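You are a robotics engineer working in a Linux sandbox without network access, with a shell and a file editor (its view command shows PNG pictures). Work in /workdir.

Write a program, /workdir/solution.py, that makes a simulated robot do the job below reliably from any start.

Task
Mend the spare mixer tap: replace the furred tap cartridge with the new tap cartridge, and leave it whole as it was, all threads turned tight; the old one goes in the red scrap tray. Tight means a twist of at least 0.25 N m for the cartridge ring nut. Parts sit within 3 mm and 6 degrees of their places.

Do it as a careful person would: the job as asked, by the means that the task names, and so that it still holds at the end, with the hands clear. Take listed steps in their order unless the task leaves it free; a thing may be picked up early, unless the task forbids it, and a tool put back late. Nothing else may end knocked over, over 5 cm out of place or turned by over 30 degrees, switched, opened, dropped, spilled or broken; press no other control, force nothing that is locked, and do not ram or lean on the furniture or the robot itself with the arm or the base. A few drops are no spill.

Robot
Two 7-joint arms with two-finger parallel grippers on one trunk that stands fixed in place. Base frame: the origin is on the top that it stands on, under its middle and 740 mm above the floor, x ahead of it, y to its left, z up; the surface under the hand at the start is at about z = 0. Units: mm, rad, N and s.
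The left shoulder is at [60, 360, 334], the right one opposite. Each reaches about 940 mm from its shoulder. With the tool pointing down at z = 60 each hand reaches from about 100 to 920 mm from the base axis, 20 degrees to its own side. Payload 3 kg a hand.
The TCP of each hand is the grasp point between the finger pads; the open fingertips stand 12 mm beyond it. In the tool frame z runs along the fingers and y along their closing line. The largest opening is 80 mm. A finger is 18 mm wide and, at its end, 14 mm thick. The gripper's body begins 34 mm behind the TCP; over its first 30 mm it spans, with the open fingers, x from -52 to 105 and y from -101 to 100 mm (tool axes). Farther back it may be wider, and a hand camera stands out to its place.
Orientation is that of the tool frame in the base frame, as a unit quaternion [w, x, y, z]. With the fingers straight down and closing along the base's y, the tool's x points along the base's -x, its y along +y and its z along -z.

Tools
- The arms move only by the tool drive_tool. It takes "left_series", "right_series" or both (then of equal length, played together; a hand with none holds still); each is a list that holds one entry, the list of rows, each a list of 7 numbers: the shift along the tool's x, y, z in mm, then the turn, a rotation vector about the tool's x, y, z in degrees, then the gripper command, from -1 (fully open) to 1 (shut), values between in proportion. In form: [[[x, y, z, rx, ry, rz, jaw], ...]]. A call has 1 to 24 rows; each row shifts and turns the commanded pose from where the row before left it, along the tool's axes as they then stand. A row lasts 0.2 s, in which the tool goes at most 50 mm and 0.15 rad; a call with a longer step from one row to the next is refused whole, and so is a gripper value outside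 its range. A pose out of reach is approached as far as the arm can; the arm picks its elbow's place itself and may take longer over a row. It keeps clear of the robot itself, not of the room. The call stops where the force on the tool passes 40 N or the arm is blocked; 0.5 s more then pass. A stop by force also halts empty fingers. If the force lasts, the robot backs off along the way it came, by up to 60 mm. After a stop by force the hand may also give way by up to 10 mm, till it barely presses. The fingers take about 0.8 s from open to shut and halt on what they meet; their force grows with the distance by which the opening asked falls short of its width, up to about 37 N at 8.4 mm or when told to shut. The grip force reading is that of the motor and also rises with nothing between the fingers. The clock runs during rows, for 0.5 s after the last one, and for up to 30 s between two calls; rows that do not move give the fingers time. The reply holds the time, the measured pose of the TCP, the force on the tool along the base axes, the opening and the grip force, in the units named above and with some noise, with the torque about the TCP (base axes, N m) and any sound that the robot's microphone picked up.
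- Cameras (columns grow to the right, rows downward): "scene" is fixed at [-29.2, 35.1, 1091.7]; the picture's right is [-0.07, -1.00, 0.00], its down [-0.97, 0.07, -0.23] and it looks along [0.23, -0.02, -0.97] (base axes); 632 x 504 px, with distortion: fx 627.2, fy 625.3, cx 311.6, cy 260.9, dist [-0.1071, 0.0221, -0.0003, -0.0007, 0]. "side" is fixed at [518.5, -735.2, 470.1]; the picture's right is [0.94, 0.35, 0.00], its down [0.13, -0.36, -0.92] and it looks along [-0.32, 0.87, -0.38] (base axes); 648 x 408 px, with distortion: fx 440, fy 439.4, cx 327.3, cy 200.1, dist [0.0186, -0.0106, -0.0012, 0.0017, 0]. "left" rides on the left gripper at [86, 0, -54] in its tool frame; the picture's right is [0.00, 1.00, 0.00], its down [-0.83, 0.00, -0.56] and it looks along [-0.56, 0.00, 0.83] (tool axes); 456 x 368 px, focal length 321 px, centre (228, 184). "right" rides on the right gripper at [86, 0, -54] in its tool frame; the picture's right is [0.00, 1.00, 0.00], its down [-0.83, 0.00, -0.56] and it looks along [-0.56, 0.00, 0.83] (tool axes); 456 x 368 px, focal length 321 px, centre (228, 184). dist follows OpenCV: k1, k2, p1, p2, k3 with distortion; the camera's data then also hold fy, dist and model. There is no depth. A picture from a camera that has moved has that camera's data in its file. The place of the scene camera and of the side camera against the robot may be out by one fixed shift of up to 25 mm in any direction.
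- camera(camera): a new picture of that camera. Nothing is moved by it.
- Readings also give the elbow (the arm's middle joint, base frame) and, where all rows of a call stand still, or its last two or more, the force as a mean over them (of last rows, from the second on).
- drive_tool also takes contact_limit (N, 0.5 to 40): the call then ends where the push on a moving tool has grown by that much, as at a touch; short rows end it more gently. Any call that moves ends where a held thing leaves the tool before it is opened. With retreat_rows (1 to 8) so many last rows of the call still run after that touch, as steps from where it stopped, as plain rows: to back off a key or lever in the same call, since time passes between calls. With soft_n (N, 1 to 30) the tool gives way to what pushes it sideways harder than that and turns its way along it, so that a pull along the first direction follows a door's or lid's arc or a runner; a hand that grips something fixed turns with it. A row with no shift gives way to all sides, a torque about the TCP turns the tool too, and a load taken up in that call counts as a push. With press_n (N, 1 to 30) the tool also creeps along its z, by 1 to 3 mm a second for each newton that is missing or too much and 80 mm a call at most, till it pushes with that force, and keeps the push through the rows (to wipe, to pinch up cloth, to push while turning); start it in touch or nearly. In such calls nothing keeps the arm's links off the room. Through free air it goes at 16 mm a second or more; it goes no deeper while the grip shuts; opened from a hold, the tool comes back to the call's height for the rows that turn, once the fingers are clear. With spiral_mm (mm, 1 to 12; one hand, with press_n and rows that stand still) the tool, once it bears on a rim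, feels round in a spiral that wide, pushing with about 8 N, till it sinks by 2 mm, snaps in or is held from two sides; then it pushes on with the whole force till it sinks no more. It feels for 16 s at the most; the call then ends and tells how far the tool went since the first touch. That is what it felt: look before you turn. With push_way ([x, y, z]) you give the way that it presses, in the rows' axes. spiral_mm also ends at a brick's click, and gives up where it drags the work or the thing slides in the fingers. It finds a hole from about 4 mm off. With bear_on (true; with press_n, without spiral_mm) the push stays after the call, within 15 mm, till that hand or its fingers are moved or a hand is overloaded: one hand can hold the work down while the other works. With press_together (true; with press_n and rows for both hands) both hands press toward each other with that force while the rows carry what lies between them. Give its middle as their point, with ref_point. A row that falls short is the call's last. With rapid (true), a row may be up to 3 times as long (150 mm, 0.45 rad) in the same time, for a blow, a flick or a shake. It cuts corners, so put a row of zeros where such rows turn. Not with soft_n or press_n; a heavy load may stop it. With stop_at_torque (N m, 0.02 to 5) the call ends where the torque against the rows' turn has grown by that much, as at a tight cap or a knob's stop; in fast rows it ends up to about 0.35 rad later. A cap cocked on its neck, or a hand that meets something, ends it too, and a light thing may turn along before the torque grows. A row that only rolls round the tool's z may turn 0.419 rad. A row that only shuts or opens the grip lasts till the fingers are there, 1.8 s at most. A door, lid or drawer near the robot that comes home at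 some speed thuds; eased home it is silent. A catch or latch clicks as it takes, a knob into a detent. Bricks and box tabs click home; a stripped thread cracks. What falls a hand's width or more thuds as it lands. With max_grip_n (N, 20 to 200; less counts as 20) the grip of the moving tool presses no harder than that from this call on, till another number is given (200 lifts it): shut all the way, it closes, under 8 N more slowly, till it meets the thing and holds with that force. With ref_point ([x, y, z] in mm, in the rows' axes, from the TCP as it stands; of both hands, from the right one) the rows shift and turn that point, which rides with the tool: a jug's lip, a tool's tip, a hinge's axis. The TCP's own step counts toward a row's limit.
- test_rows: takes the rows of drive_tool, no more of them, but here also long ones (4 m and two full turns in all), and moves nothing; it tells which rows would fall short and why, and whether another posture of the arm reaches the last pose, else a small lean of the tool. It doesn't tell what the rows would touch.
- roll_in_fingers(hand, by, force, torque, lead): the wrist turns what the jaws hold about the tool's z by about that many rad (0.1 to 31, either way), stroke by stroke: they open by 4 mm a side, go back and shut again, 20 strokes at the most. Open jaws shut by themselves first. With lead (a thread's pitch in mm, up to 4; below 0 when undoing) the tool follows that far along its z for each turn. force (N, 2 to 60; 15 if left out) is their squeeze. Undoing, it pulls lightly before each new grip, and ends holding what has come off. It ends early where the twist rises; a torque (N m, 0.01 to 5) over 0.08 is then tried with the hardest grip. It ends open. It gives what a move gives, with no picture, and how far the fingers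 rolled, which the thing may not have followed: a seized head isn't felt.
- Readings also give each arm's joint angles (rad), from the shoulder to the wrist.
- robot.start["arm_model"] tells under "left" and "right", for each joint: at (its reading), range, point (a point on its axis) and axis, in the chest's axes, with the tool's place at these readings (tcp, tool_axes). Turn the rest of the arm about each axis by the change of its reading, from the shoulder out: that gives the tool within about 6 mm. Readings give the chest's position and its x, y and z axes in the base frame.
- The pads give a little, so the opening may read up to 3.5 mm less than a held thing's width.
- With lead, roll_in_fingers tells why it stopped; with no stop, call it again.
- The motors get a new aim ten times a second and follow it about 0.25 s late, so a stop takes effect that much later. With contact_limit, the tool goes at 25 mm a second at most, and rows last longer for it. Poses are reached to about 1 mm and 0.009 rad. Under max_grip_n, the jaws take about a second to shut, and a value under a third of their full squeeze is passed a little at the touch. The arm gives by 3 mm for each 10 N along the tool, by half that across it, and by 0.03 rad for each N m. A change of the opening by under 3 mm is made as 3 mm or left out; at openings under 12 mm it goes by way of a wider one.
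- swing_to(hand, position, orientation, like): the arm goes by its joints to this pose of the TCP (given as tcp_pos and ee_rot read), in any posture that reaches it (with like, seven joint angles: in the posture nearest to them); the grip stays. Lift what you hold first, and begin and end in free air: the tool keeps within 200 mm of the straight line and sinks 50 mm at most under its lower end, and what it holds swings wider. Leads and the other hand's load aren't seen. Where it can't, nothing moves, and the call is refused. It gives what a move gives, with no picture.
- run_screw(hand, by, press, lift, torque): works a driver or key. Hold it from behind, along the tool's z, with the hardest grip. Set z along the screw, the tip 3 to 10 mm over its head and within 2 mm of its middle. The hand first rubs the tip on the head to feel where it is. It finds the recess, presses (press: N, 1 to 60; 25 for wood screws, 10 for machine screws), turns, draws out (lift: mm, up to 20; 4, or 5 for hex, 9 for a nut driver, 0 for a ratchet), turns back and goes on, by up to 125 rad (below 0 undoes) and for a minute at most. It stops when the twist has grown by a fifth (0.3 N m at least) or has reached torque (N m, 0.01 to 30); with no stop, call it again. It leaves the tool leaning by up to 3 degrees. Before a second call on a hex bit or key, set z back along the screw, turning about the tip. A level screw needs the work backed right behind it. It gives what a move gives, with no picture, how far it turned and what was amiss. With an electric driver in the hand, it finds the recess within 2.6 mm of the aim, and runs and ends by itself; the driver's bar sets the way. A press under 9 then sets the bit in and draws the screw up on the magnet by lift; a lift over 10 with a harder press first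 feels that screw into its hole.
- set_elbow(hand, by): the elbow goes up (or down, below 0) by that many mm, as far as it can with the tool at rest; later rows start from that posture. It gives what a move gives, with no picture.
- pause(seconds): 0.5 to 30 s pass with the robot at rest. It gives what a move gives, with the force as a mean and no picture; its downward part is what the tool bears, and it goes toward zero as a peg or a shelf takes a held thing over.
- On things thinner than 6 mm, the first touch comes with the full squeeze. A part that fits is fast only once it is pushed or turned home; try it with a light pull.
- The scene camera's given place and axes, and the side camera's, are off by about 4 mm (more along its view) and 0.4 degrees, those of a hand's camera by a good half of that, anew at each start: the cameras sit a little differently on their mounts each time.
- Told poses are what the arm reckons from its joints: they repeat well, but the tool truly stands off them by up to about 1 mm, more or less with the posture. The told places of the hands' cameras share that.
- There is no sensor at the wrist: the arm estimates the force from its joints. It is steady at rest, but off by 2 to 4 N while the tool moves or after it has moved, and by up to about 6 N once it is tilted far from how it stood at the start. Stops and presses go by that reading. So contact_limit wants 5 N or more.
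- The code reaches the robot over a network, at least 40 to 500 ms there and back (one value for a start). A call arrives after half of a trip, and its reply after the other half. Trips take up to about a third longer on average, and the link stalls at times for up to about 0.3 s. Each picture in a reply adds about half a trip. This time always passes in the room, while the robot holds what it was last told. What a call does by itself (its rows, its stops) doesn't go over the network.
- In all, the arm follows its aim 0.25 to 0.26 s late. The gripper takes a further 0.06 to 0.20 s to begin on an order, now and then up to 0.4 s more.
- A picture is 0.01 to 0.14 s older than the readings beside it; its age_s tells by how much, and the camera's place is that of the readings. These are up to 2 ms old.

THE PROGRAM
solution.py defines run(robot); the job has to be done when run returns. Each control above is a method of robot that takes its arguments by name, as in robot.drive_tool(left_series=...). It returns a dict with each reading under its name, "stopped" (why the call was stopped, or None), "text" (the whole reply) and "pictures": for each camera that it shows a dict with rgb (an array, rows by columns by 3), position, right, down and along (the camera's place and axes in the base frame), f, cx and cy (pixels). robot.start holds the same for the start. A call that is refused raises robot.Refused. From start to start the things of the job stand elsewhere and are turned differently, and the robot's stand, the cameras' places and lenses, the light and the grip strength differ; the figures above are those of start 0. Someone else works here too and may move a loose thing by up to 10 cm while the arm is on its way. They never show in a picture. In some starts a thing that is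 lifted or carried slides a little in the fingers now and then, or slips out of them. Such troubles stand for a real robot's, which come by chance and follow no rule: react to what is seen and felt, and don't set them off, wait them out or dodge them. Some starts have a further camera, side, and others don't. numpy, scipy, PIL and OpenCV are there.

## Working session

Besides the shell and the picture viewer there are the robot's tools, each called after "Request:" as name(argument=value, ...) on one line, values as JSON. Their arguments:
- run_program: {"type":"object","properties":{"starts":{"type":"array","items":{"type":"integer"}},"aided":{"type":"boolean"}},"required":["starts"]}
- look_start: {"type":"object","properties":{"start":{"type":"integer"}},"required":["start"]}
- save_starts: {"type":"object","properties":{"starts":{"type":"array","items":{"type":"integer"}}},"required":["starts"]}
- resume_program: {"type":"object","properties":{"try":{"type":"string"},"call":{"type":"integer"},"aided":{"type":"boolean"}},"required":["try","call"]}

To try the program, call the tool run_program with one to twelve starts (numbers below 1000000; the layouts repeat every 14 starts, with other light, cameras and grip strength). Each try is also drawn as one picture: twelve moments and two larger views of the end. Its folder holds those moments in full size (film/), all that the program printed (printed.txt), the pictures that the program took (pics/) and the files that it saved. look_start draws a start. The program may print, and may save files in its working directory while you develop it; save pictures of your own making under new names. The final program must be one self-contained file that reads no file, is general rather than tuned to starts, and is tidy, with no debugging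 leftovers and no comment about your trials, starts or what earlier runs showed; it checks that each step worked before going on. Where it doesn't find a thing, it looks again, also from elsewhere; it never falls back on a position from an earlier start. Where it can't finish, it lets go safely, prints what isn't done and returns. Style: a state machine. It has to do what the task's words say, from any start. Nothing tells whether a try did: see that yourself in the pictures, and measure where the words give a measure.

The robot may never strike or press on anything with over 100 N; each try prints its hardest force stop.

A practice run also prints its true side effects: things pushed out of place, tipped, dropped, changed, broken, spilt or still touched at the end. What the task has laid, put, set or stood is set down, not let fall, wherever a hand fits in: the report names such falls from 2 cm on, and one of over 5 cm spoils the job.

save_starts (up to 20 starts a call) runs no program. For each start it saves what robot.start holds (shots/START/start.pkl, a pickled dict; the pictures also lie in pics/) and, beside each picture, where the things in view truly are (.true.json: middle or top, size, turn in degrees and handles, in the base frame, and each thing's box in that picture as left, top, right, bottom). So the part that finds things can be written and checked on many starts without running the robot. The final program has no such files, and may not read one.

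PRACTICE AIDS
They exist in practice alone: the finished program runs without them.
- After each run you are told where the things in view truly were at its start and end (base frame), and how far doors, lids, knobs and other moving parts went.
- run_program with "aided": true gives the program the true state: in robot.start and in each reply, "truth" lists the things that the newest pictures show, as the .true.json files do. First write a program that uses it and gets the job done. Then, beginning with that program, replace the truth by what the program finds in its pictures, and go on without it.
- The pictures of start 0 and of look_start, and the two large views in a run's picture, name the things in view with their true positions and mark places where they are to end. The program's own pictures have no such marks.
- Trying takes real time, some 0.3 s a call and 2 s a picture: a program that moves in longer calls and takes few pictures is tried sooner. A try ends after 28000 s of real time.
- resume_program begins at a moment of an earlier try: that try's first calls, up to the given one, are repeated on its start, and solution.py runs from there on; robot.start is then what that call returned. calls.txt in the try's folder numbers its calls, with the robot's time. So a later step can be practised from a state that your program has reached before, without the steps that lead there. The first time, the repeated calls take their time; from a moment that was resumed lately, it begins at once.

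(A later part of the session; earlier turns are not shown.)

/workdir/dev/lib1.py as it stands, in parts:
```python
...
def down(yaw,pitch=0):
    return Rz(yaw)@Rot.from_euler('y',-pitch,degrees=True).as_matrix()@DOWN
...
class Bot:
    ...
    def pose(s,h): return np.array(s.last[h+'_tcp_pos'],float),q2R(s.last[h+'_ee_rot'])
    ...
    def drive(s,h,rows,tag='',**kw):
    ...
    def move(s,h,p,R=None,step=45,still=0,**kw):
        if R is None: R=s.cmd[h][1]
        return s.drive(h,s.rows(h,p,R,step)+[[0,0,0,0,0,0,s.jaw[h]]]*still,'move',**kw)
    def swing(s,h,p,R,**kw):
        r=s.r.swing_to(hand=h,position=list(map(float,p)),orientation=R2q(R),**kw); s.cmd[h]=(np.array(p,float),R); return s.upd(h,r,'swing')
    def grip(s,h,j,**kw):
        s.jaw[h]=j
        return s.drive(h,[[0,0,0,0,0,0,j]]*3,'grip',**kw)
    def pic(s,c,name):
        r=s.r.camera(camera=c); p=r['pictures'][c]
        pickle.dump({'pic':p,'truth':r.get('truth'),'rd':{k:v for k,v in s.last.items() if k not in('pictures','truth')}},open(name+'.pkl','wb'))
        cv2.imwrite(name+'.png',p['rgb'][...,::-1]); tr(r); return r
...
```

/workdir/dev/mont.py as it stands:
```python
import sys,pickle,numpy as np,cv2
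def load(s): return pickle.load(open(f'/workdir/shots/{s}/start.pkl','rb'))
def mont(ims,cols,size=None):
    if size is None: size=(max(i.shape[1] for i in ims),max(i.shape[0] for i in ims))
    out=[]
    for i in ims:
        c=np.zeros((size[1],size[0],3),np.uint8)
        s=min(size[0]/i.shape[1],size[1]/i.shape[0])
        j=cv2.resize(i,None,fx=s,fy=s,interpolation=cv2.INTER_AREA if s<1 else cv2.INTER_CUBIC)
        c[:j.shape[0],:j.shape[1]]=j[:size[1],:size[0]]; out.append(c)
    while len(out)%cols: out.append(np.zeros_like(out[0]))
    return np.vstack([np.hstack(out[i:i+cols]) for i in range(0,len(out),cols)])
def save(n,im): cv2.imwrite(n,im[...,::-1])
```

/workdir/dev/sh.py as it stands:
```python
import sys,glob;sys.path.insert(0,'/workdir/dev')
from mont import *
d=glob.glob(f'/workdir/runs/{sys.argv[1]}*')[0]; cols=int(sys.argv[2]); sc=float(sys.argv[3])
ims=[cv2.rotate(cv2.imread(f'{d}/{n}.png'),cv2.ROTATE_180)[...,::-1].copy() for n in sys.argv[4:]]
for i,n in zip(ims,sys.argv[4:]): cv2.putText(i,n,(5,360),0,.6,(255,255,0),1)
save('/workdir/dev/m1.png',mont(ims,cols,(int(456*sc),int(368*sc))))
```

Request:
resume_program(try="004_start0", call=47, aided=true)

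```text
start 0: the program ran to its end; ended at 236 s after 58 calls; force stops 0; side effects: mixer worn is still touched; picture: runs/008_start0/film.png
truly, at the start (base frame, mm): new tap cartridge middle [171.0, -5.0, 34.0], turned -99.0 degrees; cartridge ring nut middle [260.0, 240.0, 96.0], turned 180.0 degrees; mixer lever middle [260.0, 274.0, 129.0], turned 180.0 degrees; scrap dish top [255.0, -260.0, 4.0], turned -90.0 degrees; leaflet middle [572.0, 45.0, 133.0], turned -94.0 degrees; hobby tool box lid middle [684.0, 590.0, 167.0], turned to -0.0 degrees (shut 0.0, open 105.0)
truly, at the end (base frame, mm): new tap cartridge middle [167.0, -9.0, 34.0], turned -92.0 degrees; cartridge ring nut middle [260.0, 240.0, 100.0], turned 62.0 degrees; mixer lever middle [224.0, 44.0, 16.0], turned -57.0 degrees; furred tap cartridge middle [260.0, 240.0, 95.0], turned 180.0 degrees; scrap dish top [255.0, -260.0, 4.0], turned -90.0 degrees; leaflet middle [572.0, 45.0, 133.0], turned -94.0 degrees; hobby tool box lid middle [684.0, 590.0, 167.0], turned to -0.0 degrees (shut 0.0, open 105.0)
truly, parts that move: hobby tool box lid turns from 0 (shut) to 105 (open) degrees: -0 at the start, -0 to -0 on the way, -0 at the end
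240.0, 100.0] 62.0 0 | mixer lev [224.0, 44.0, 16.0] -57.0 0 | furred ta [260.0, 240.0, 95.0] 180.0 0
move           t213.4 p[259.9 239.1 147.3] e[-0.1 -0.9  1.3] r[-0.24  0.08  0.16] F[0.58, 0.53, 0.12] M[-0.07, 0.05, -0.03] o0.0 g28.8  
move           t215.0 p[259.9 239.2 145.1] e[-0.1 -0.8  1.1] r[-0.24  0.08  0.16] F[1.2, 0.71, 0.53] M[-0.04, 0.11, 0.07] o0.0 g28.1  
move           t216.5 p[260.1 239.2 143. ] e[ 0.1 -0.8  1. ] r[-0.24  0.08  0.16] F[2.13, 0.59, 1.07] M[0.0, 0.13, -0.01] o0.0 g28.5  
move           t218.1 p[260.1 239.3 141.3] e[ 0.1 -0.7  1.3] r[-0.24  0.08  0.16] F[2.18, 0.51, 2.56] M[-0.01, 0.09, -0.04] o0.0 g28.2  
move           t219.7 p[260.1 239.3 141.3] e[ 0.1 -0.7  3.3] r[-0.24  0.08  0.16] F[1.66, -1.19, 6.19] M[-0.03, 0.1, -0.04] o0.0 g28.6  
move           t221.2 p[260.1 239.4 141.3] e[ 0.1 -0.6  5.3] r[-0.24  0.08  0.16] F[1.17, -2.91, 10.23] M[-0.05, 0.11, -0.03] o0.0 g28.8  
move           t222.8 p[260.1 239.4 141.3] e[ 0.1 -0.6  7.3] r[-0.24  0.08  0.16] F[0.47, -5.33, 14.65] M[-0.07, 0.12, -0.04] o0.0 g28.3  
move           t224.3 p[260.1 239.4 141.3] e[ 0.1 -0.6  9.3] r[-0.16  0.    0.16] F[-0.1, -7.29, 18.85] M[-0.1, 0.13, -0.03] o0.0 g28.8  
move           t225.9 p[260.1 239.7 141.3] e[ 0.1 -0.3 11.3] r[-0.16  0.    0.16] F[-0.51, -8.47, 22.92] M[-0.13, 0.14, -0.04] o0.0 g28.1  
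move           t227.4 p[260.1 239.7 141.3] e[ 0.1 -0.3 13.3] r[0.   0.   0.16] F[-0.71, -8.08, 26.43] M[-0.12, 0.15, -0.05] o0.0 g28.8  
move           t229.0 p[260.2 239.8 141.4] e[ 0.2 -0.2 15.4] r[-0.   -0.16  0.16] F[-1.27, -9.92, 30.62] M[-0.14, 0.16, -0.05] o0.0 g28.1  
     T new tap c [167.0, -9.0, 34.0] -92.0 0 | cartridge [260.0, 240.0, 100.0] 62.0 0 | mixer lev [224.0, 44.0, 16.0] -57.0 0 | furred ta [260.0, 240.0, 95.0] 180.0 1
move           t231.0 p[260.2 239.8 141.4] e[ 0.2 -0.2 15.4] r[-0.   -0.16  0.16] F[-1.27, -9.83, 30.6] M[-0.13, 0.15, -0.06] o0.0 g29.5  
move           t232.5 p[260.2 239.9 141.4] e[ 0.2 -0.1 13.4] r[-0.   -0.16  0.16] F[-1.02, -9.11, 28.54] M[-0.13, 0.15, -0.06] o0.0 g28.8  
move           t234.2 p[260.2 239.9 141.4] e[ 0.2 -0.1 11.4] r[0.   0.   0.16] F[-0.43, -7.05, 24.23] M[-0.1, 0.14, -0.04] o0.0 g28.8  
move           t235.7 p[260.2 239.9 141.4] e[ 0.2 -0.1  9.4] r[0.   0.   0.16] F[0.2, -5.01, 20.02] M[-0.09, 0.13, -0.04] o0.0 g28.8  
     T new tap c [167.0, -9.0, 34.0] -92.0 0 | cartridge [260.0, 240.0, 100.0] 62.0 0 | mixer lev [224.0, 44.0, 16.0] -57.0 0 | furred ta [260.0, 240.0, 95.0] 180.0 1
```

```bash
cd /workdir; grep -v '^grip' runs/008_start0/printed.txt | sed -E 's/ r\[[^]]*\]//; s/new tap c[^|]*\|//; s/\| furred.*//; s/ +/ /g; s/ g3[0-9.]+//' | awk 'NR<22 || /turn|more|hold|T /|| NR>62' | cut -c1-220
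```

```text
move t148.4 p[260.2 240.4 180.2] e[0.2 0.4 0.2] F[-0.2, 0.4, 0.3] M[-0.04, 0.13, -0.07] o49.1 
swing t149.4 p[260.2 240.3 182.1] e[0.2 0.3 0.1] F[0.4, 0.5, 0.2] M[-0.09, 0.16, -0.11] o49.1 
move t151.0 p[260.3 239.9 150.6] e[ 0.3 -0.1 0.6] F[1.75, 0.9, -0.66] M[-0.22, 0.13, 0.1] o49.1 
 T cartridge [261.0, 240.0, 149.0] -160.0 0 | mixer lev [361.0, 94.0, 16.0] 180.0 0 
move t154.1 p[260.4 240.2 115.8] e[ 0.4 0.2 -0.2] F[1.05, 0.67, 0.53] M[-0.08, 0.0, -0.01] o49.1 
move t155.9 p[260.4 239.9 111.6] e[ 0.4 -0.1 -0.4] F[1.77, 1.14, 0.56] M[-0.01, 0.05, 0.16] o49.1 
move t157.5 p[260.4 240. 109.7] e[ 0.4 0. -0.3] F[1.66, 0.72, 0.8] M[0.03, 0.11, 0.18] o49.3 
move t159.1 p[260.2 239.9 107.9] e[ 0.2 -0.1 -0.1] F[1.36, 0.46, 0.95] M[0.14, 0.13, 0.16] o49.3 
move t160.7 p[260. 239.9 106.1] e[ 0. -0.1 0.1] F[1.08, 0.69, 0.72] M[0.01, 0.15, 0.1] o49.3 
move t162.2 p[260.3 240. 104.1] e[0.3 0. 0.1] F[0.98, 0.82, 0.99] M[0.05, 0.22, 0.19] o49.3 
move t163.8 p[259.7 240.1 102.1] e[-0.3 0.1 0.1] F[-0.17, 0.97, 0.43] M[-0.17, 0.22, 0.21] o49.1 
move t165.4 p[259.7 240.1 102.1] e[-0.3 0.1 2.1] F[-2.51, -1.1, 5.42] M[-0.21, 0.23, 0.19] o49.1 
move t166.9 p[259.7 240.1 102.1] e[-0.3 0.1 4.1] F[-3.11, -3.25, 9.91] M[-0.25, 0.27, 0.19] o49.1 
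 T cartridge [260.0, 240.0, 101.0] -160.0 0 | mixer lev [361.0, 94.0, 16.0] 180.0 0 
turn t170.1 p[259.6 240.1 101.6] e[-0.4 0.1 3.97] F[-2.87, -4.62, 7.26] M[0.11, 0.21, 0.12] o49.1 
 T cartridge [260.0, 240.0, 101.0] 111.0 0 | mixer lev [361.0, 94.0, 16.0] 180.0 0 
move t171.4 p[259.6 240.1 101.6] e[-0.4 0.1 0. ] F[-1.8, -1.7, 0.9] M[0.16, 0.19, 0.13] o49.1 
move t174.7 p[260.2 239.6 101.7] e[ 0.2 -0.4 0.1] F[-0.6, 0.5, 0.7] M[-0.17, -0.19, -0.2] o79.9 g0.1 
move t177.5 p[260. 239.8 101.8] e[ 0. -0.2 2.2] F[-0.2, -1.5, 5.8] M[-0.14, -0.07, -0.24] o49.3 
turn t180.1 p[259.6 239.6 101.7] e[0. 0. 0.] F[1.6, 0.5, 0.9] M[-0.01, 0.23, 0.0] o49.3 stopped in row 5 (right hand): the torque grew by the amount asked; the commanded pose is 
 T cartridge [260.0, 240.0, 100.0] 67.0 0 | mixer lev [361.0, 94.0, 16.0] 180.0 0 
hold t182.1 p[259.6 239.6 101.7] e[0. 0. 0.] F[1.44, 0.98, 0.78] M[-0.02, 0.23, 0.0] o49.3 
more t183.9 p[259.6 239.6 101.6] e[ 0. 0. -0.1] F[1.67, 0.49, 0.93] M[-0.1, 0.24, -0.02] o49.3 
more t185.7 p[259.6 239.6 101.6] e[ 0. 0. -0.1] F[1.12, 0.79, 0.68] M[0.01, 0.19, -0.03] o49.3 
more t187.4 p[259.6 239.6 101.6] e[ 0. 0. -0.1] F[1.29, 0.27, 0.23] M[0.01, 0.23, -0.07] o49.3 
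more t189.2 p[259.6 239.6 101.6] e[ 0. 0. -0.1] F[1.43, 0.08, -0.22] M[0.03, 0.15, -0.01] o49.3 
more t190.9 p[259.6 239.6 101.6] e[ 0. 0. -0.1] F[1.51, 0.49, 0.26] M[-0.08, 0.22, -0.02] o49.3 
 T cartridge [260.0, 240.0, 100.0] 62.0 0 | mixer lev [361.0, 94.0, 16.0] 180.0 0 
 T cartridge [260.0, 240.0, 100.0] 62.0 0 | mixer lev [361.0, 94.0, 16.0] -180.0 0 
 T cartridge [260.0, 240.0, 100.0] 62.0 0 | mixer lev [224.0, 44.0, 16.0] -57.0 0 
 T cartridge [260.0, 240.0, 100.0] 62.0 0 | mixer lev [224.0, 44.0, 16.0] -57.0 0 
 T cartridge [260.0, 240.0, 100.0] 62.0 0 | mixer lev [224.0, 44.0, 16.0] -57.0 0 
```

```bash
cd /workdir; grep -n '' runs/008_start0/printed.txt | sed -n '33,50p' | sed -E 's/ r\[[^]]*\]//; s/\| furred.*//; s/ +/ /g' | cut -c1-330; python3 dev/sh.py 008 4 1 f3 f4 f7 f8
```

```text
33:swing t196.7 p[359.4 61. 180.6] e[-0.6 1. 0.6] F[0.4, 1.0, 0.3] M[0.01, 0.05, -0.09] o79.9 g0.0 
34:move t198.8 p[360.3 60.3 50.4] e[0.3 0.3 0.4] F[0.0, 0.1, 1.5] M[0.14, 0.01, -0.07] o79.9 g0.0 
35:move t201.1 p[360.3 59.6 14.6] e[ 0.3 -0.4 0.1] F[1.64, -0.35, 2.0] M[0.1, 0.16, -0.06] o79.9 g0.1 
36:grip t203.3 p[360.2 59.5 14.6] e[ 0.2 -0.5 0.1] F[1.42, -0.68, 2.05] M[0.1, 0.13, -0.06] o42.0 g37.5 
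37: T new tap c [171.0, -5.0, 34.0] -99.0 0 | cartridge [260.0, 240.0, 100.0] 62.0 0 | mixer lev [361.0, 94.0, 16.0] -180.0 0 
38:move t205.3 p[360.1 59.7 170.4] e[ 0.1 -0.3 0.4] F[0.8, 0.7, -1.2] M[-0.06, 0.12, 0.03] o42.0 g37.1 
39:move t206.6 p[297.1 173.8 170.4] e[0.25 0.14 0.4 ] F[1.4, -0.6, 1.7] M[0.12, 0.03, -0.2] o0.0 g0.0 stopped in row 4 (right hand): the held thing left the tool; the commanded pose is now the ['heard: thud']
40:move t211.2 p[259.8 239.1 150.8] e[-0.2 -0.9 0.8] F[1.27, 0.26, 0.4] M[0.03, 0.17, -0.05] o0.0 g28.5 
41: T new tap c [167.0, -9.0, 34.0] -92.0 0 | cartridge [260.0, 240.0, 100.0] 62.0 0 | mixer lev [224.0, 44.0, 16.0] -57.0 0 
42:move t213.4 p[259.9 239.1 147.3] e[-0.1 -0.9 1.3] F[0.58, 0.53, 0.12] M[-0.07, 0.05, -0.03] o0.0 g28.8 
43:move t215.0 p[259.9 239.2 145.1] e[-0.1 -0.8 1.1] F[1.2, 0.71, 0.53] M[-0.04, 0.11, 0.07] o0.0 g28.1 
44:move t216.5 p[260.1 239.2 143. ] e[ 0.1 -0.8 1. ] F[2.13, 0.59, 1.07] M[0.0, 0.13, -0.01] o0.0 g28.5 
45:move t218.1 p[260.1 239.3 141.3] e[ 0.1 -0.7 1.3] F[2.18, 0.51, 2.56] M[-0.01, 0.09, -0.04] o0.0 g28.2 
46:move t219.7 p[260.1 239.3 141.3] e[ 0.1 -0.7 3.3] F[1.66, -1.19, 6.19] M[-0.03, 0.1, -0.04] o0.0 g28.6 
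47:move t221.2 p[260.1 239.4 141.3] e[ 0.1 -0.6 5.3] F[1.17, -2.91, 10.23] M[-0.05, 0.11, -0.03] o0.0 g28.8 
48:move t222.8 p[260.1 239.4 141.3] e[ 0.1 -0.6 7.3] F[0.47, -5.33, 14.65] M[-0.07, 0.12, -0.04] o0.0 g28.3 
49:move t224.3 p[260.1 239.4 141.3] e[ 0.1 -0.6 9.3] F[-0.1, -7.29, 18.85] M[-0.1, 0.13, -0.03] o0.0 g28.8 
50:move t225.9 p[260.1 239.7 141.3] e[ 0.1 -0.3 11.3] F[-0.51, -8.47, 22.92] M[-0.13, 0.14, -0.04] o0.0 g28.1 
```

View /workdir/dev/m1.png

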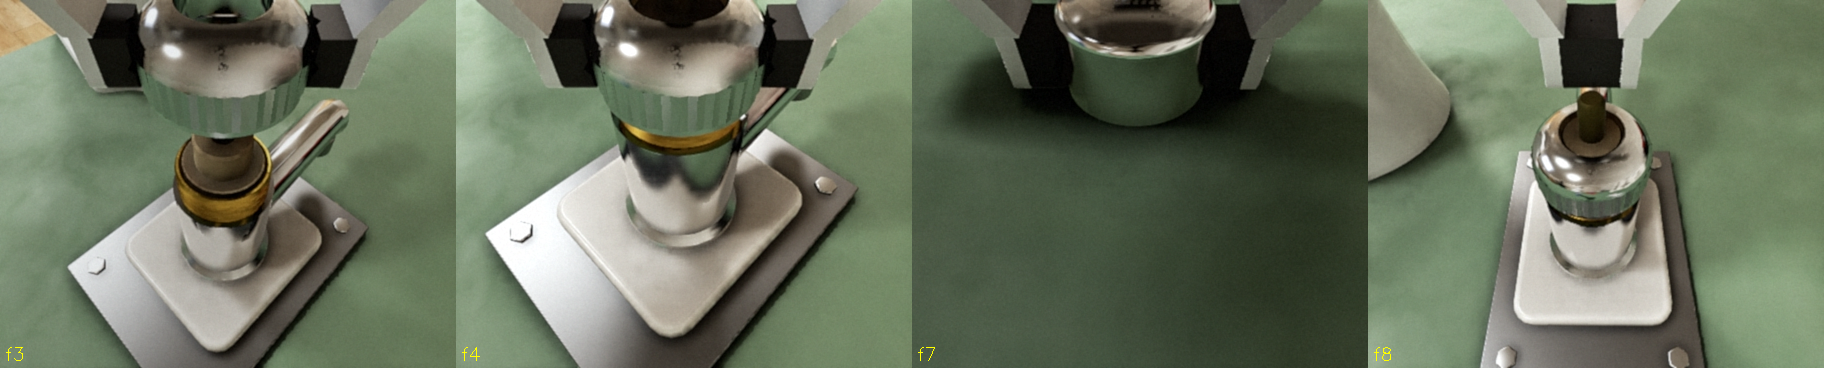

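```bash
cd /workdir; cat dev/lib1.py > solution.py; cat >> solution.py <<'E'
def run(robot):
    b=Bot(robot); h='right'
    assert robot.start['right_opening']>45
    b.move(h,[260,240,110],step=10)
    b.swing(h,[260,240,112],down(135))
    b.move(h,[260,240,99],step=2,still=3)
    for i in range(18):
        r=b.drive(h,[[0,0,1.5/32,0,0,11.25,1]]*8+[[0,0,0,0,0,0,1]]*2,'turn',stop_at_torque=0.7)
        if i>9 or r['stopped']: b.pic(h,'f5')
        if r['stopped']: break
        p,R=b.pose(h)
        b.move(h,[260,240,p[2]])
        b.grip(h,-1.)
        b.move(h,b.cmd[h][0],down(135))
        b.grip(h,1.)
    b.drive(h,[[0,0,0,0,0,0,1]]*4,'hold')
    for i in range(8):
        r=b.drive(h,[[0,0,0,0,0,1,1]]+[[0,0,0,0,0,0,1]]*4,'more')
        if i%2: b.pic(h,'f6')
    b.grip(h,-1.); b.move(h,[260,240,180]); b.swing(h,[360,60,180],down(90))
    b.move(h,[360,60,50]); b.move(h,[360,60,14.5],step=8,still=3); b.grip(h,1.); b.pic(h,'f7')
    for p in ([360,60,30],[300,130,30],[260,160,150],[260,240,150]):
        if b.move(h,p)['stopped']: return
    b.pic(h,'f8')
    for z in range(146,112,-2): 
        r=b.move(h,[260,240,z],step=2,still=3)
        if r['stopped'] or r['right_mean force'][2]>28: break
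    b.pic(h,'f9')
    for z in (126,128,130,132): b.move(h,[260,240,z],step=2,still=3)
    b.pic(h,'f9')
E
```

```text
(no output)
```

Request:
resume_program(try="004_start0", call=47, aided=true)

```text
start 0: the program ran to its end; ended at 380 s after 139 calls; force stops 0; side effects: mixer lever is still touched; picture: runs/009_start0/film.png
truly, at the start (base frame, mm): new tap cartridge middle [171.0, -5.0, 34.0], turned -99.0 degrees; cartridge ring nut middle [260.0, 240.0, 96.0], turned 180.0 degrees; mixer lever middle [260.0, 274.0, 129.0], turned 180.0 degrees; scrap dish top [255.0, -260.0, 4.0], turned -90.0 degrees; leaflet middle [572.0, 45.0, 133.0], turned -94.0 degrees; hobby tool box lid middle [684.0, 590.0, 167.0], turned to -0.0 degrees (shut 0.0, open 105.0)
truly, at the end (base frame, mm): new tap cartridge middle [171.0, -5.0, 34.0], turned -99.0 degrees; cartridge ring nut middle [260.0, 240.0, 98.0], turned 119.0 degrees; mixer lever middle [269.0, 249.0, 120.0], turned 176.0 degrees; furred tap cartridge middle [260.0, 241.0, 95.0], turned 179.0 degrees; scrap dish top [255.0, -260.0, 4.0], turned -90.0 degrees; leaflet middle [572.0, 45.0, 133.0], turned -94.0 degrees; hobby tool box lid middle [684.0, 590.0, 167.0], turned to -0.0 degrees (shut 0.0, open 105.0)
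truly, parts that move: hobby tool box lid turns from 0 (shut) to 105 (open) degrees: -0 at the start, -0 to -0 on the way, -0 at the end
8  0.16] F[0.8, 0.7, -1.0] M[-0.05, 0.15, -0.18] o42.0 g37.0  
move           t358.4 p[300.  129.6  30.4] e[ 0.  -0.4  0.4] r[0.   0.   0.16] F[0.8, -0.3, -0.6] M[-0.02, 0.02, -0.12] o42.0 g37.0  
move           t359.7 p[260.2 159.8 150. ] e[ 0.2 -0.2  0. ] r[-0.08  0.08  0.16] F[1.2, 0.0, 0.5] M[0.0, 0.21, -0.18] o41.0 g32.9  
move           t360.9 p[261.5 238.8 153.3] e[ 1.5 -1.2  3.3] r[-0.24 -0.08  0.08] F[2.1, -6.0, 7.3] M[-0.24, 0.07, 0.01] o41.2 g34.0  
     T new tap c [171.0, -5.0, 34.0] -99.0 0 | cartridge [260.0, 240.0, 98.0] 115.0 0 | mixer lev [268.0, 253.0, 125.0] 173.0 53 | furred ta [260.0, 241.0, 95.0] 179.0 1
move           t363.1 p[261.7 239.9 153.6] e[ 1.7 -0.1  7.6] r[-0.32  0.    0.08] F[0.56, -9.36, 14.89] M[-0.35, 0.16, 0.09] o41.2 g34.0  
move           t364.6 p[261.7 240.4 153.4] e[1.7 0.4 9.4] r[-0.08 -0.08  0.16] F[1.84, -8.15, 16.84] M[-0.31, 0.08, 0.04] o41.2 g33.8  
move           t366.2 p[261.8 240.4 153.1] e[ 1.8  0.4 11.1] r[-0.   -0.16  0.08] F[1.53, -8.37, 20.22] M[-0.31, 0.08, 0.01] o41.2 g33.9  
move           t367.8 p[262.2 241.5 152.6] e[ 2.2  1.5 12.6] r[-0.   -0.16  0.16] F[1.53, -7.86, 21.54] M[-0.24, 0.05, -0.03] o41.2 g34.2  
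move           t369.3 p[262.2 241.5 152.1] e[ 2.2  1.5 14.1] r[ 0.08 -0.24  0.08] F[1.81, -7.47, 24.89] M[-0.26, 0.12, 0.0] o41.2 g34.5  
move           t370.9 p[262.1 241.9 151.2] e[ 2.1  1.9 15.2] r[ 0.41 -0.24  0.16] F[2.1, -7.32, 25.94] M[-0.1, 0.17, -0.01] o41.2 g34.4  
move           t372.5 p[262.2 242.1 151.2] e[ 2.2  2.1 17.2] r[ 0.24 -0.08  0.16] F[1.41, -10.54, 29.88] M[-0.18, 0.2, 0.0] o41.2 g34.2  
     T new tap c [171.0, -5.0, 34.0] -99.0 0 | cartridge [260.0, 240.0, 98.0] 115.0 0 | mixer lev [269.0, 250.0, 121.0] 175.0 63 | furred ta [260.0, 241.0, 95.0] 179.0 1
move           t375.1 p[263.6 243.7 145. ] e[ 3.6  3.7 19. ] r[ 0.65 -0.32  0.08] F[4.01, -6.96, 33.76] M[-0.17, 0.2, -0.03] o41.3 g34.5  
move           t376.7 p[263.6 243.7 145. ] e[ 3.6  3.7 17. ] r[ 0.65 -0.32  0.08] F[4.04, -6.12, 32.08] M[-0.16, 0.19, -0.02] o41.3 g34.2  
move           t378.2 p[263.5 243.7 145. ] e[ 3.5  3.7 15. ] r[ 0.73 -0.41  0.  ] F[6.15, -4.0, 27.86] M[-0.11, 0.13, -0.05] o41.3 g34.4  
move           t379.8 p[263.5 243.6 144.9] e[ 3.5  3.6 12.9] r[ 0.73 -0.24  0.  ] F[5.1, -2.37, 23.97] M[-0.06, 0.14, -0.06] o41.3 g34.7  
     T new tap c [171.0, -5.0, 34.0] -99.0 0 | cartridge [260.0, 240.0, 98.0] 119.0 0 | mixer lev [269.0, 249.0, 120.0] 176.0 61 | furred ta [260.0, 241.0, 95.0] 179.0 1
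```

```bash
cd /workdir; grep -v '^grip' runs/009_start0/printed.txt | sed -E 's/new tap c[^|]*\|//; s/\| furred.*//; s/ +/ /g; s/ g3[0-9.]+//' | awk '/turn/{t=NR} /turn|more|hold|T /|| (t && NR>t+3)' | cut -c1-200
```

```text
turn t153.7 p[259.5 239.7 101.6] e[-0.5 -0.3 2.98] r[0. 0. 0.18] F[-2.86, -2.27, 4.91] M[-0.08, -0.05, -0.08] o49.1 
turn t162.5 p[259.2 239.6 101.4] e[-0.8 -0.4 0.18] r[ 0.02 0.26 -0.08] F[-1.8, 1.48, 0.19] M[0.08, 0.37, -0.04] o49.1 
turn t171.6 p[259.3 239.6 101.4] e[-0.7 -0.4 0.38] r[ 0.17 0.19 -0.23] F[-2.92, 1.26, 0.88] M[0.02, 0.03, -0.07] o49.1 
turn t181.3 p[259.1 239.7 102.2] e[-0.9 -0.3 1.17] r[-0.19 0.17 -0.08] F[-1.34, -0.85, 0.91] M[0.01, 0.2, -0.07] o49.1 
turn t190.1 p[259.2 239.7 103.4] e[-0.8 -0.3 1.58] r[-0.11 -0.04 -0.33] F[-2.03, -3.73, 1.51] M[0.07, 0.09, -0.06] o49.1 
turn t199.2 p[259.2 239.6 104.7] e[-0.8 -0.4 1.67] r[-0.15 0.06 -0.08] F[-2.33, -2.87, 0.71] M[0.31, 0.06, -0.08] o49.1 
turn t208.2 p[259.2 239.9 106.5] e[-0.8 -0.1 2.17] r[ 0.11 0.04 -0.33] F[-2.65, 2.6, 1.02] M[-0.27, 0.13, -0.1] o48.9 
turn t217.8 p[259.2 239.6 108.9] e[-0.8 -0.4 2.78] r[-0.3 0.12 -0.33] F[-2.74, -3.93, 2.11] M[-0.03, 0.14, -0.09] o48.9 
turn t227.0 p[260.1 240.2 115.3] e[0.1 0.2 6.77] r[-0.13 0.32 0.18] F[-2.78, -3.5, 7.57] M[-0.1, 0.09, -0.09] o45.1 
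turn t237.0 p[260.6 241.2 124.1] e[0.6 1.2 1.07] r[ 0.19 -0.17 0.18] F[1.5, 0.17, 3.14] M[-0.04, 0.14, 0.03] o9.0 
turn t246.2 p[261.1 241.5 123.8] e[1.1 1.5 0.08] r[ 0.26 -0.02 0.03] F[1.14, -0.62, 0.19] M[0.04, 0.08, -0.29] o9.0 
 T cartridge [260.0, 240.0, 98.0] 107.0 0 | mixer lev [361.0, 94.0, 16.0] 180.0 0 
turn t256.5 p[260.5 240.9 124. ] e[0.5 0.9 0.58] r[0.11 0.04 0.13] F[0.63, 0.64, 0.8] M[-0.27, 0.07, -0.13] o9.0 
 T cartridge [260.0, 240.0, 98.0] 107.0 0 | mixer lev [361.0, 94.0, 16.0] 180.0 0 
turn t266.3 p[260.5 240.8 124. ] e[0.5 0.8 0.38] r[ 0.21 0.09 -0.08] F[-1.12, 1.12, 1.07] M[-0.17, 0.26, 0.02] o9.0 
 T cartridge [260.0, 240.0, 98.0] 107.0 0 | mixer lev [361.0, 94.0, 16.0] 180.0 0 
turn t277.5 p[260.6 241. 124.4] e[0.6 1. 0.78] r[ 0.26 -0.02 0.03] F[-0.63, 0.87, 0.83] M[-0.05, -0.26, -0.2] o9.0 
 T cartridge [260.0, 240.0, 98.0] 107.0 0 | mixer lev [361.0, 94.0, 16.0] 180.0 0 
turn t288.9 p[260.9 241.1 125.2] e[0.9 1.1 1.17] r[ 0.3 -0.12 0.03] F[0.53, 0.41, 0.78] M[0.01, 0.14, 0.11] o9.0 
 T cartridge [260.0, 240.0, 98.0] 107.0 0 | mixer lev [361.0, 94.0, 16.0] 180.0 0 
turn t299.1 p[260.8 241. 126.6] e[0.8 1. 1.77] r[ 0.11 0.04 -0.08] F[1.52, -1.43, 0.87] M[0.15, 0.32, -0.09] o9.0 
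 T cartridge [260.0, 240.0, 98.0] 107.0 0 | mixer lev [361.0, 94.0, 16.0] 180.0 0 
turn t309.4 p[260.7 241.1 128.9] e[0.7 1.1 2.68] r[ 0.3 -0.12 0.03] F[2.14, 1.17, 0.74] M[-0.1, 0.23, -0.1] o8.8 
 T cartridge [260.0, 240.0, 98.0] 107.0 0 | mixer lev [361.0, 94.0, 16.0] 180.0 0 
turn t320.1 p[260.7 241.4 130.8] e[0.7 1.4 2.28] r[ 0.11 0.04 -0.08] F[1.19, -1.23, 1.43] M[0.23, 0.19, -0.11] o8.8 
 T cartridge [260.0, 240.0, 98.0] 107.0 0 | mixer lev [361.0, 94.0, 16.0] 180.0 0 
hold t329.2 p[260.2 240.8 133.2] e[0.2 0.8 2.4] r[ 0.17 -0.19 -0.03] F[0.38, 0.48, 1.17] M[-0.11, 0.04, -0.11] o8.8 
more t330.9 p[260.2 240.9 133.2] e[0.2 0.9 2.4] r[ 0.11 -0.04 0.1 ] F[0.41, 0.68, 1.86] M[-0.18, 0.03, 0.05] o8.8 
more t332.7 p[260.2 240.8 133.2] e[0.2 0.8 2.4] r[0. 0. 0.23] F[0.41, 0.57, 1.35] M[-0.21, 0.05, 0.04] o8.8 
 T cartridge [260.0, 240.0, 98.0] 107.0 0 | mixer lev [361.0, 94.0, 16.0] 180.0 0 
more t334.9 p[260.2 240.9 133.2] e[0.2 0.9 2.4] r[-0.1 0.05 0.35] F[0.57, 0.9, 1.54] M[-0.21, 0.09, 0.15] o8.8 
more t336.6 p[260.2 240.8 133.2] e[0.2 0.8 2.4] r[0.15 0.06 0.07] F[0.93, 0.86, 1.04] M[-0.2, 0.08, 0.1] o8.8 
 T cartridge [260.0, 240.0, 98.0] 107.0 0 | mixer lev [361.0, 94.0, 16.0] 180.0 0 
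more t338.8 p[260.3 240.8 133.1] e[0.3 0.8 2.3] r[0.05 0.1 0.2 ] F[0.97, 1.02, 0.87] M[-0.26, 0.12, 0.16] o8.5 
more t340.6 p[260.3 240.8 133.1] e[0.3 0.8 2.3] r[-0.11 0.31 0.33] F[1.3, 0.81, 0.41] M[-0.3, 0.18, 0.17] o8.5 
 T cartridge [260.0, 240.0, 98.0] 107.0 0 | mixer lev [361.0, 94.0, 16.0] 180.0 0 
more t342.7 p[260.2 240.8 133.1] e[0.2 0.8 2.3] r[0. 0. 0.05] F[1.22, 0.67, 0.88] M[-0.13, 0.17, 0.18] o8.5 
more t344.5 p[260.2 240.8 133.1] e[0.2 0.8 2.3] r[-0.1 0.05 0.02] F[0.67, 0.93, 0.73] M[-0.08, 0.06, 0.15] o9.0 
 T cartridge [260.0, 240.0, 98.0] 107.0 0 | mixer lev [361.0, 94.0, 16.0] 180.0 0 
move t348.0 p[260.5 240.1 182.7] e[0.5 0.1 2.7] r[0.41 0.05 0.02] F[0.5, -0.1, 0.5] M[0.03, 0.06, -0.03] o79.9 g0.1 
swing t349.9 p[360.3 59.8 180.3] e[ 0.3 -0.2 0.3] r[ 0.08 -0.08 0. ] F[1.5, 1.0, 0.6] M[-0.19, 0.25, -0.16] o79.9 g0.1 
move t351.3 p[360.1 60.5 50.6] e[0.1 0.5 0.6] r[-0.08 0.08 0.16] F[1.1, 0.2, 0.8] M[0.06, -0.05, -0.16] o79.9 g0.1 
move t353.6 p[360. 60.2 14.8] e[0. 0.2 0.3] r[0. 0. 0.16] F[1.46, 0.41, 0.76] M[-0.07, 0.04, -0.02] o79.9 g0.0 
 T cartridge [260.0, 240.0, 98.0] 107.0 0 | mixer lev [361.0, 94.0, 16.0] 180.0 0 
move t357.0 p[359.9 59.9 29.9] e[-0.1 -0.1 -0.1] r[-0.08 0.08 0.16] F[0.8, 0.7, -1.0] M[-0.05, 0.15, -0.18] o42.0 
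move t358.4 p[300. 129.6 30.4] e[ 0. -0.4 0.4] r[0. 0. 0.16] F[0.8, -0.3, -0.6] M[-0.02, 0.02, -0.12] o42.0 
move t359.7 p[260.2 159.8 150. ] e[ 0.2 -0.2 0. ] r[-0.08 0.08 0.16] F[1.2, 0.0, 0.5] M[0.0, 0.21, -0.18] o41.0 
move t360.9 p[261.5 238.8 153.3] e[ 1.5 -1.2 3.3] r[-0.24 -0.08 0.08] F[2.1, -6.0, 7.3] M[-0.24, 0.07, 0.01] o41.2 
 T cartridge [260.0, 240.0, 98.0] 115.0 0 | mixer lev [268.0, 253.0, 125.0] 173.0 53 
move t363.1 p[261.7 239.9 153.6] e[ 1.7 -0.1 7.6] r[-0.32 0. 0.08] F[0.56, -9.36, 14.89] M[-0.35, 0.16, 0.09] o41.2 
move t364.6 p[261.7 240.4 153.4] e[1.7 0.4 9.4] r[-0.08 -0.08 0.16] F[1.84, -8.15, 16.84] M[-0.31, 0.08, 0.04] o41.2 
move t366.2 p[261.8 240.4 153.1] e[ 1.8 0.4 11.1] r[-0. -0.16 0.08] F[1.53, -8.37, 20.22] M[-0.31, 0.08, 0.01] o41.2 
move t367.8 p[262.2 241.5 152.6] e[ 2.2 1.5 12.6] r[-0. -0.16 0.16] F[1.53, -7.86, 21.54] M[-0.24, 0.05, -0.03] o41.2 
move t369.3 p[262.2 241.5 152.1] e[ 2.2 1.5 14.1] r[ 0.08 -0.24 0.08] F[1.81, -7.47, 24.89] M[-0.26, 0.12, 0.0] o41.2 
move t370.9 p[262.1 241.9 151.2] e[ 2.1 1.9 15.2] r[ 0.41 -0.24 0.16] F[2.1, -7.32, 25.94] M[-0.1, 0.17, -0.01] o41.2 
move t372.5 p[262.2 242.1 151.2] e[ 2.2 2.1 17.2] r[ 0.24 -0.08 0.16] F[1.41, -10.54, 29.88] M[-0.18, 0.2, 0.0] o41.2 
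 T cartridge [260.0, 240.0, 98.0] 115.0 0 | mixer lev [269.0, 250.0, 121.0] 175.0 63 
move t375.1 p[263.6 243.7 145. ] e[ 3.6 3.7 19. ] r[ 0.65 -0.32 0.08] F[4.01, -6.96, 33.76] M[-0.17, 0.2, -0.03] o41.3 
move t376.7 p[263.6 243.7 145. ] e[ 3.6 3.7 17. ] r[ 0.65 -0.32 0.08] F[4.04, -6.12, 32.08] M[-0.16, 0.19, -0.02] o41.3 
move t378.2 p[263.5 243.7 145. ] e[ 3.5 3.7 15. ] r[ 0.73 -0.41 0. ] F[6.15, -4.0, 27.86] M[-0.11, 0.13, -0.05] o41.3 
move t379.8 p[263.5 243.6 144.9] e[ 3.5 3.6 12.9] r[ 0.73 -0.24 0. ] F[5.1, -2.37, 23.97] M[-0.06, 0.14, -0.06] o41.3 
 T cartridge [260.0, 240.0, 98.0] 119.0 0 | mixer lev [269.0, 249.0, 120.0] 176.0 61 
```

```bash
cd /workdir; cat dev/lib1.py > solution.py; cat >> solution.py <<'E'
def run(robot):
    b=Bot(robot); h='right'
    assert robot.start['right_opening']>45
    b.move(h,[260,240,110],step=10)
    b.swing(h,[260,240,112],down(135))
    b.move(h,[260,240,99],step=2,still=3)
    r=b.drive(h,[[0,0,1.5/32,0,0,11.25,1]]*8,'turn',stop_at_torque=0.7)
    z=94.
    for i in range(15):
        b.drive(h,[[0,0,0,0,0,0,-.7]]+[[0,0,0,0,0,-22.5,-.7]]*4,'back'); b.jaw[h]=-.7
        z-=.375; b.move(h,[260,240,z],down(135),step=3)
        b.grip(h,1.)
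        r=b.drive(h,[[0,0,1.5/32,0,0,11.25,1]]*8+[[0,0,0,0,0,0,1]]*2,'turn',stop_at_torque=0.7)
        if i>8 or r['stopped']: b.pic(h,'f5')
        if r['stopped']: break
    b.drive(h,[[0,0,0,0,0,0,1]]*4,'hold')
    for i in range(8):
        r=b.drive(h,[[0,0,0,0,0,1,1]]+[[0,0,0,0,0,0,1]]*4,'more')
        if i%2: b.pic(h,'f6')
    b.grip(h,-1.); b.move(h,[260,240,180]); b.swing(h,[360,60,180],down(90))
    b.move(h,[360,60,50]); b.move(h,[360,60,14.5],step=8,still=3); b.grip(h,1.); b.pic(h,'f7')
    for p in ([360,60,30],[360,200,30],[360,200,150],[260,240,150]):
        if b.move(h,p)['stopped']: return
    b.pic(h,'f8')
    for z in range(146,112,-2): 
        r=b.move(h,[260,240,z],step=2,still=3)
        if r['stopped'] or r['right_mean force'][2]>28: break
    b.pic(h,'f9')
    for z in (126,128,130,132): b.move(h,[260,240,z],step=2,still=3)
    b.pic(h,'f9')
E
```

```text
(no output)
```

Request:
resume_program(try="004_start0", call=47, aided=true)

```text
start 0: the program ran to its end; ended at 333 s after 108 calls; force stops 0; side effects: mixer lever is still touched; picture: runs/010_start0/film.png
truly, at the start (base frame, mm): new tap cartridge middle [171.0, -5.0, 34.0], turned -99.0 degrees; cartridge ring nut middle [260.0, 240.0, 96.0], turned 180.0 degrees; mixer lever middle [260.0, 274.0, 129.0], turned 180.0 degrees; scrap dish top [255.0, -260.0, 4.0], turned -90.0 degrees; leaflet middle [572.0, 45.0, 133.0], turned -94.0 degrees; hobby tool box lid middle [684.0, 590.0, 167.0], turned to -0.0 degrees (shut 0.0, open 105.0)
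truly, at the end (base frame, mm): new tap cartridge middle [171.0, -5.0, 34.0], turned -99.0 degrees; cartridge ring nut middle [260.0, 240.0, 96.0], turned 61.0 degrees; mixer lever middle [260.0, 274.0, 130.0], turned 180.0 degrees; furred tap cartridge middle [260.0, 240.0, 95.0], turned 178.0 degrees; scrap dish top [255.0, -260.0, 4.0], turned -90.0 degrees; leaflet middle [572.0, 45.0, 133.0], turned -94.0 degrees; hobby tool box lid middle [684.0, 590.0, 167.0], turned to -0.0 degrees (shut 0.0, open 105.0)
truly, parts that move: hobby tool box lid turns from 0 (shut) to 105 (open) degrees: -0 at the start, -0 to -0 on the way, -0 at the end
  -0.08] F[1.09, -0.2, -0.51] M[-0.01, 0.09, -0.13] o42.0 g37.3  
move           t308.8 p[259.7 240.  133.9] e[-0.3  0.  -0.1] r[ 0.    0.   -0.08] F[0.9, -0.02, -0.18] M[-0.02, 0.02, -0.08] o42.0 g36.6  
move           t310.3 p[259.9 240.  132. ] e[-0.1  0.   0. ] r[ 0.    0.   -0.08] F[0.83, -0.35, -0.48] M[0.03, 0.0, -0.2] o42.0 g36.6  
move           t311.9 p[259.5 240.  129.5] e[-0.5  0.  -0.5] r[ 0.    0.   -0.08] F[1.07, -0.79, -0.78] M[0.14, 0.07, -0.08] o42.0 g37.2  
move           t313.4 p[259.5 240.1 129. ] e[-0.5  0.1  1. ] r[ 0.08 -0.08 -0.08] F[0.9, -0.73, 1.06] M[0.1, 0.09, -0.13] o42.0 g37.1  
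move           t315.0 p[259.4 240.3 129. ] e[-0.6  0.3  3. ] r[ 0.08 -0.08 -0.08] F[0.14, -2.61, 6.37] M[0.08, 0.1, -0.13] o42.0 g37.1  
move           t316.6 p[259.6 240.3 129.1] e[-0.4  0.3  5.1] r[ 0.08 -0.08 -0.08] F[-0.68, -5.22, 10.68] M[0.07, 0.11, -0.12] o42.0 g37.4  
move           t318.1 p[259.5 240.4 129. ] e[-0.5  0.4  7. ] r[ 0.16 -0.   -0.16] F[-0.98, -6.29, 12.87] M[0.06, 0.11, -0.12] o42.0 g37.0  
move           t319.7 p[259.4 240.5 129. ] e[-0.6  0.5  9. ] r[ 0.16 -0.   -0.16] F[-1.71, -8.37, 17.0] M[0.05, 0.11, -0.12] o42.0 g36.8  
move           t321.2 p[259.4 240.6 128.9] e[-0.6  0.6 10.9] r[ 0.16 -0.    0.  ] F[-4.31, -11.09, 21.36] M[0.03, 0.11, -0.12] o42.0 g37.3  
move           t322.8 p[259.7 240.5 127.7] e[-0.3  0.5 11.7] r[ 0.57 -0.24 -0.08] F[-2.71, -13.68, 25.39] M[-0.03, 0.55, 0.03] o42.0 g37.5  ['heard: snap']
move           t324.4 p[259.7 240.6 127.6] e[-0.3  0.6 13.6] r[ 0.57 -0.24 -0.08] F[-3.33, -14.85, 27.6] M[0.2, -0.11, -0.26] o42.0 g37.0  
     T new tap c [171.0, -5.0, 34.0] -99.0 0 | cartridge [260.0, 240.0, 96.0] 61.0 0 | mixer lev [260.0, 274.0, 130.0] 180.0 0 | furred ta [260.0, 240.0, 95.0] 178.0 0
move           t327.3 p[259.7 240.6 127.4] e[-0.3  0.6  1.4] r[ 0.08 -0.08 -0.16] F[0.5, -2.08, 3.31] M[0.16, -0.43, -0.26] o42.0 g36.7  
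move           t328.9 p[259.7 240.6 127.4] e[-0.3  0.6 -0.6] r[ 0.08 -0.08 -0.16] F[1.54, 1.07, -1.27] M[0.38, -0.03, 0.17] o42.0 g36.8  
move           t330.4 p[259.7 240.6 127.5] e[-0.3  0.6 -2.5] r[ 0.16 -0.   -0.16] F[2.04, 2.02, -6.44] M[0.39, -0.15, 0.12] o42.0 g36.6  
move           t332.0 p[259.7 240.6 127.5] e[-0.3  0.6 -4.5] r[ 0.16 -0.   -0.16] F[2.48, 3.23, -11.83] M[0.36, -0.45, -0.06] o42.0 g36.5  
     T new tap c [171.0, -5.0, 34.0] -99.0 0 | cartridge [260.0, 240.0, 96.0] 61.0 0 | mixer lev [260.0, 274.0, 130.0] 180.0 0 | furred ta [260.0, 240.0, 95.0] 178.0 0
```

```bash
cd /workdir; grep -v '^grip\|^back' runs/010_start0/printed.txt | sed -E 's/new tap c[^|]*\|//; s/\| furred.*//; s/ +/ /g; s/ g3[0-9.]+//; s/\| mixer lev \[361.*//' | awk '/turn/{t=NR} /turn|more|hold|T /|| (t && NR>t+3)' | cut -c1-200 | head -48
```

```text
turn t153.3 p[259.5 239.7 101.6] e[-0.5 -0.3 2.98] r[0. 0. 0.03] F[-3.0, -2.3, 4.8] M[-0.08, -0.06, -0.07] o49.1 
turn t162.7 p[259.4 239.8 94.5] e[-0.6 -0.2 1.25] r[-0.04 0.11 0.28] F[-2.06, -1.35, 4.73] M[0.05, 0.33, 0.24] o49.8 
turn t171.1 p[259.2 239.6 94.5] e[-0.8 -0.4 1.62] r[-0.17 -0.19 0.54] F[-1.73, 0.18, 4.27] M[-0.04, 0.4, 0.16] o49.8 
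turn t178.9 p[259.6 240.3 94.4] e[-0.4 0.3 1.9] r[0.06 0.15 0.54] F[-1.21, 0.73, 1.86] M[0.01, -0.04, 0.12] o49.8 
turn t186.7 p[259.5 240.1 94.7] e[-0.5 0.1 2.58] r[-0.04 0.11 0.54] F[-0.78, 0.03, 5.01] M[0.25, 0.02, -0.02] o49.7 
turn t195.0 p[259.3 239.8 94.8] e[-0.7 -0.2 3.05] r[ 0.19 -0.17 0.28] F[-1.97, -0.26, 4.66] M[-0.04, 0.18, -0.05] o49.6 
turn t202.6 p[259.4 239.6 94.7] e[-0.6 -0.4 3.33] r[-0.19 0.17 0.28] F[-0.97, -1.18, 4.83] M[-0.17, 0.4, -0.01] o49.3 
turn t211.3 p[259.4 239.6 94.6] e[-0.6 -0.4 3.6] r[-0.19 0.17 0.28] F[-1.44, -1.11, 3.84] M[-0.35, 0.04, -0.07] o49.1 
turn t219.5 p[259.1 239.8 94.6] e[-0.9 -0.2 3.97] r[ 0.04 -0.11 0.13] F[-1.05, -0.89, 4.83] M[-0.07, 0.28, 0.08] o49.1 
turn t229.0 p[259.7 240.2 94.7] e[-0.3 0.2 4.45] r[0.06 0.15 0.39] F[-1.4, -1.45, 4.14] M[0.0, 0.23, 0.13] o49.1 
turn t238.5 p[259.4 239.9 94.5] e[-0.6 -0.1 4.62] r[ 0.04 -0.11 0.18] F[-1.87, -1.44, 4.16] M[0.1, 0.03, 0.09] o49.1 
 T cartridge [260.0, 240.0, 97.0] -74.0 0 
turn t246.8 p[259.6 240.1 94.5] e[-0.4 0.1 5. ] r[0.21 0.09 0.54] F[-2.32, -0.78, 3.65] M[-0.05, 0.14, -0.13] o49.1 
 T cartridge [260.0, 240.0, 96.0] -165.0 0 
turn t255.5 p[259.3 239.7 94.5] e[-0.7 -0.3 5.38] r[ 0.15 -0.06 0.54] F[-2.67, -0.52, 4.75] M[-0.19, -0.33, -0.06] o49.1 
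 T cartridge [260.0, 240.0, 96.0] 105.0 0 
turn t262.9 p[259.7 239.6 94.4] e[0. 0. 0.] r[0. 0. 0.] F[-0.7, -0.2, 4.5] M[0.0, 0.01, -0.14] o48.9 stopped in row 4 (right hand): the torque grew by the amount asked; the commanded pose is 
 T cartridge [260.0, 240.0, 96.0] 66.0 0 
hold t264.9 p[259.7 239.5 94.4] e[ 0. -0.1 0. ] r[0.07 0.09 0.48] F[0.61, -0.63, 3.58] M[0.12, -0.31, -0.33] o48.9 
more t266.7 p[259.7 239.5 94.4] e[ 0. -0.1 0. ] r[0.08 0.09 0.91] F[1.09, 0.15, 3.4] M[0.12, 0.39, 0.45] o48.9 
more t268.4 p[259.7 239.5 94.4] e[ 0. -0.1 0. ] r[0. 0. 1.11] F[1.29, 0.36, 3.18] M[0.07, -0.27, 0.25] o48.9 
 T cartridge [260.0, 240.0, 96.0] 65.0 0 
more t270.6 p[259.7 239.6 94.4] e[0. 0. 0.] r[0. 0. 0.73] F[1.0, 0.47, 3.14] M[0.06, 0.47, 0.5] o48.9 
more t272.3 p[259.7 239.6 94.4] e[0. 0. 0.] r[0. 0. 1.4] F[1.15, 0.41, 3.06] M[-0.02, -0.31, 0.17] o48.9 
 T cartridge [260.0, 240.0, 96.0] 63.0 0 
more t274.5 p[259.7 239.6 94.4] e[0. 0. 0.] r[0. 0. 1.18] F[0.76, 0.37, 2.47] M[-0.01, -0.06, 0.22] o48.9 
more t276.3 p[259.6 239.7 94.4] e[-0.1 0.1 0. ] r[ 0. -0.16 1.29] F[0.7, 0.38, 2.06] M[0.0, -0.23, 0.06] o48.9 
 T cartridge [260.0, 240.0, 96.0] 62.0 0 
more t278.4 p[259.6 239.7 94.4] e[-0.1 0.1 0. ] r[ 0. -0.16 1.32] F[0.65, 0.36, 2.13] M[0.03, 0.42, 0.47] o49.0 
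more t280.2 p[259.6 239.8 94.4] e[-0.1 0.2 0. ] r[ 0. -0.16 1.35] F[0.82, 0.29, 2.1] M[-0.02, 0.43, 0.48] o49.1 
 T cartridge [260.0, 240.0, 96.0] 61.0 0 
move t283.5 p[259.9 239.6 179.9] e[-0.1 -0.4 -0.1] r[ 0. -0.16 0.54] F[1.8, 1.1, 0.1] M[-0.02, 0.09, -0.03] o79.9 g0.1 
swing t285.9 p[360.2 60.2 180.4] e[0.2 0.2 0.4] r[ 0. 0. -0.08] F[1.0, 0.2, -0.4] M[0.09, 0.19, -0.04] o79.9 g0.0 
move t287.5 p[359.1 61. 49.9] e[-0.9 1. -0.1] r[ 0. 0. -0.08] F[0.8, 0.7, 0.9] M[0.05, 0.11, -0.06] o79.9 g0.1 
move t289.8 p[360.3 60.5 14.5] e[ 0.3 0.5 -0. ] r[ 0.08 0.08 -0.08] F[1.99, -0.25, 0.88] M[0.11, -0.03, 0.05] o79.9 g0.1 
 T cartridge [260.0, 240.0, 96.0] 61.0 0 
move t292.9 p[359.7 60. 29.7] e[-0.3 0. -0.3] r[ 0. 0.16 -0.08] F[1.1, 0.3, 0.1] M[0.04, -0.03, -0.22] o42.0 
move t294.4 p[360.4 199.7 30. ] e[ 0.4 -0.3 0. ] r[0.24 0.41 0.65] F[1.7, -4.2, 0.6] M[0.41, 0.28, 0.35] o42.0 
move t295.8 p[359.1 200.3 150.2] e[-0.9 0.3 0.2] r[-0.08 0.08 -0.08] F[0.7, 1.1, -0.9] M[-0.12, 0.01, -0.12] o42.0 
move t297.2 p[260.4 240.4 150.1] e[0.4 0.4 0.1] r[ 0. 0. -0.08] F[1.5, -0.3, -1.0] M[0.09, 0.08, -0.05] o42.0 
 T cartridge [260.0, 240.0, 96.0] 61.0 0 | mixer lev [261.0, 274.0, 151.0] 180.0 0 
move t299.4 p[259.7 240.2 146. ] e[-0.3 0.2 0. ] r[ 0. 0. -0.08] F[1.22, 0.75, -0.62] M[-0.04, 0.1, -0.09] o42.0 
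move t300.9 p[259.5 240.4 144.1] e[-0.5 0.4 0.1] r[ 0. 0. -0.08] F[1.33, 1.07, -0.24] M[-0.17, 0.24, -0.05] o42.0 
move t302.5 p[259.5 240.4 141.8] e[-0.5 0.4 -0.2] r[ 0. 0. -0.08] F[0.94, 0.91, -0.58] M[-0.15, 0.16, 0.0] o42.0 
move t304.1 p[259.5 240.2 139.7] e[-0.5 0.2 -0.3] r[ 0. 0. -0.08] F[0.93, 0.62, -0.51] M[-0.1, 0.17, -0.04] o42.0 
move t305.6 p[259.5 240.1 138. ] e[-0.5 0.1 0. ] r[ 0. 0. -0.08] F[1.43, 0.36, -1.09] M[-0.1, 0.18, -0.06] o42.0 
move t307.2 p[259.7 239.8 135.9] e[-0.3 -0.2 -0.1] r[ 0. 0. -0.08] F[1.09, -0.2, -0.51] M[-0.01, 0.09, -0.13] o42.0 
move t308.8 p[259.7 240. 133.9] e[-0.3 0. -0.1] r[ 0. 0. -0.08] F[0.9, -0.02, -0.18] M[-0.02, 0.02, -0.08] o42.0 
```

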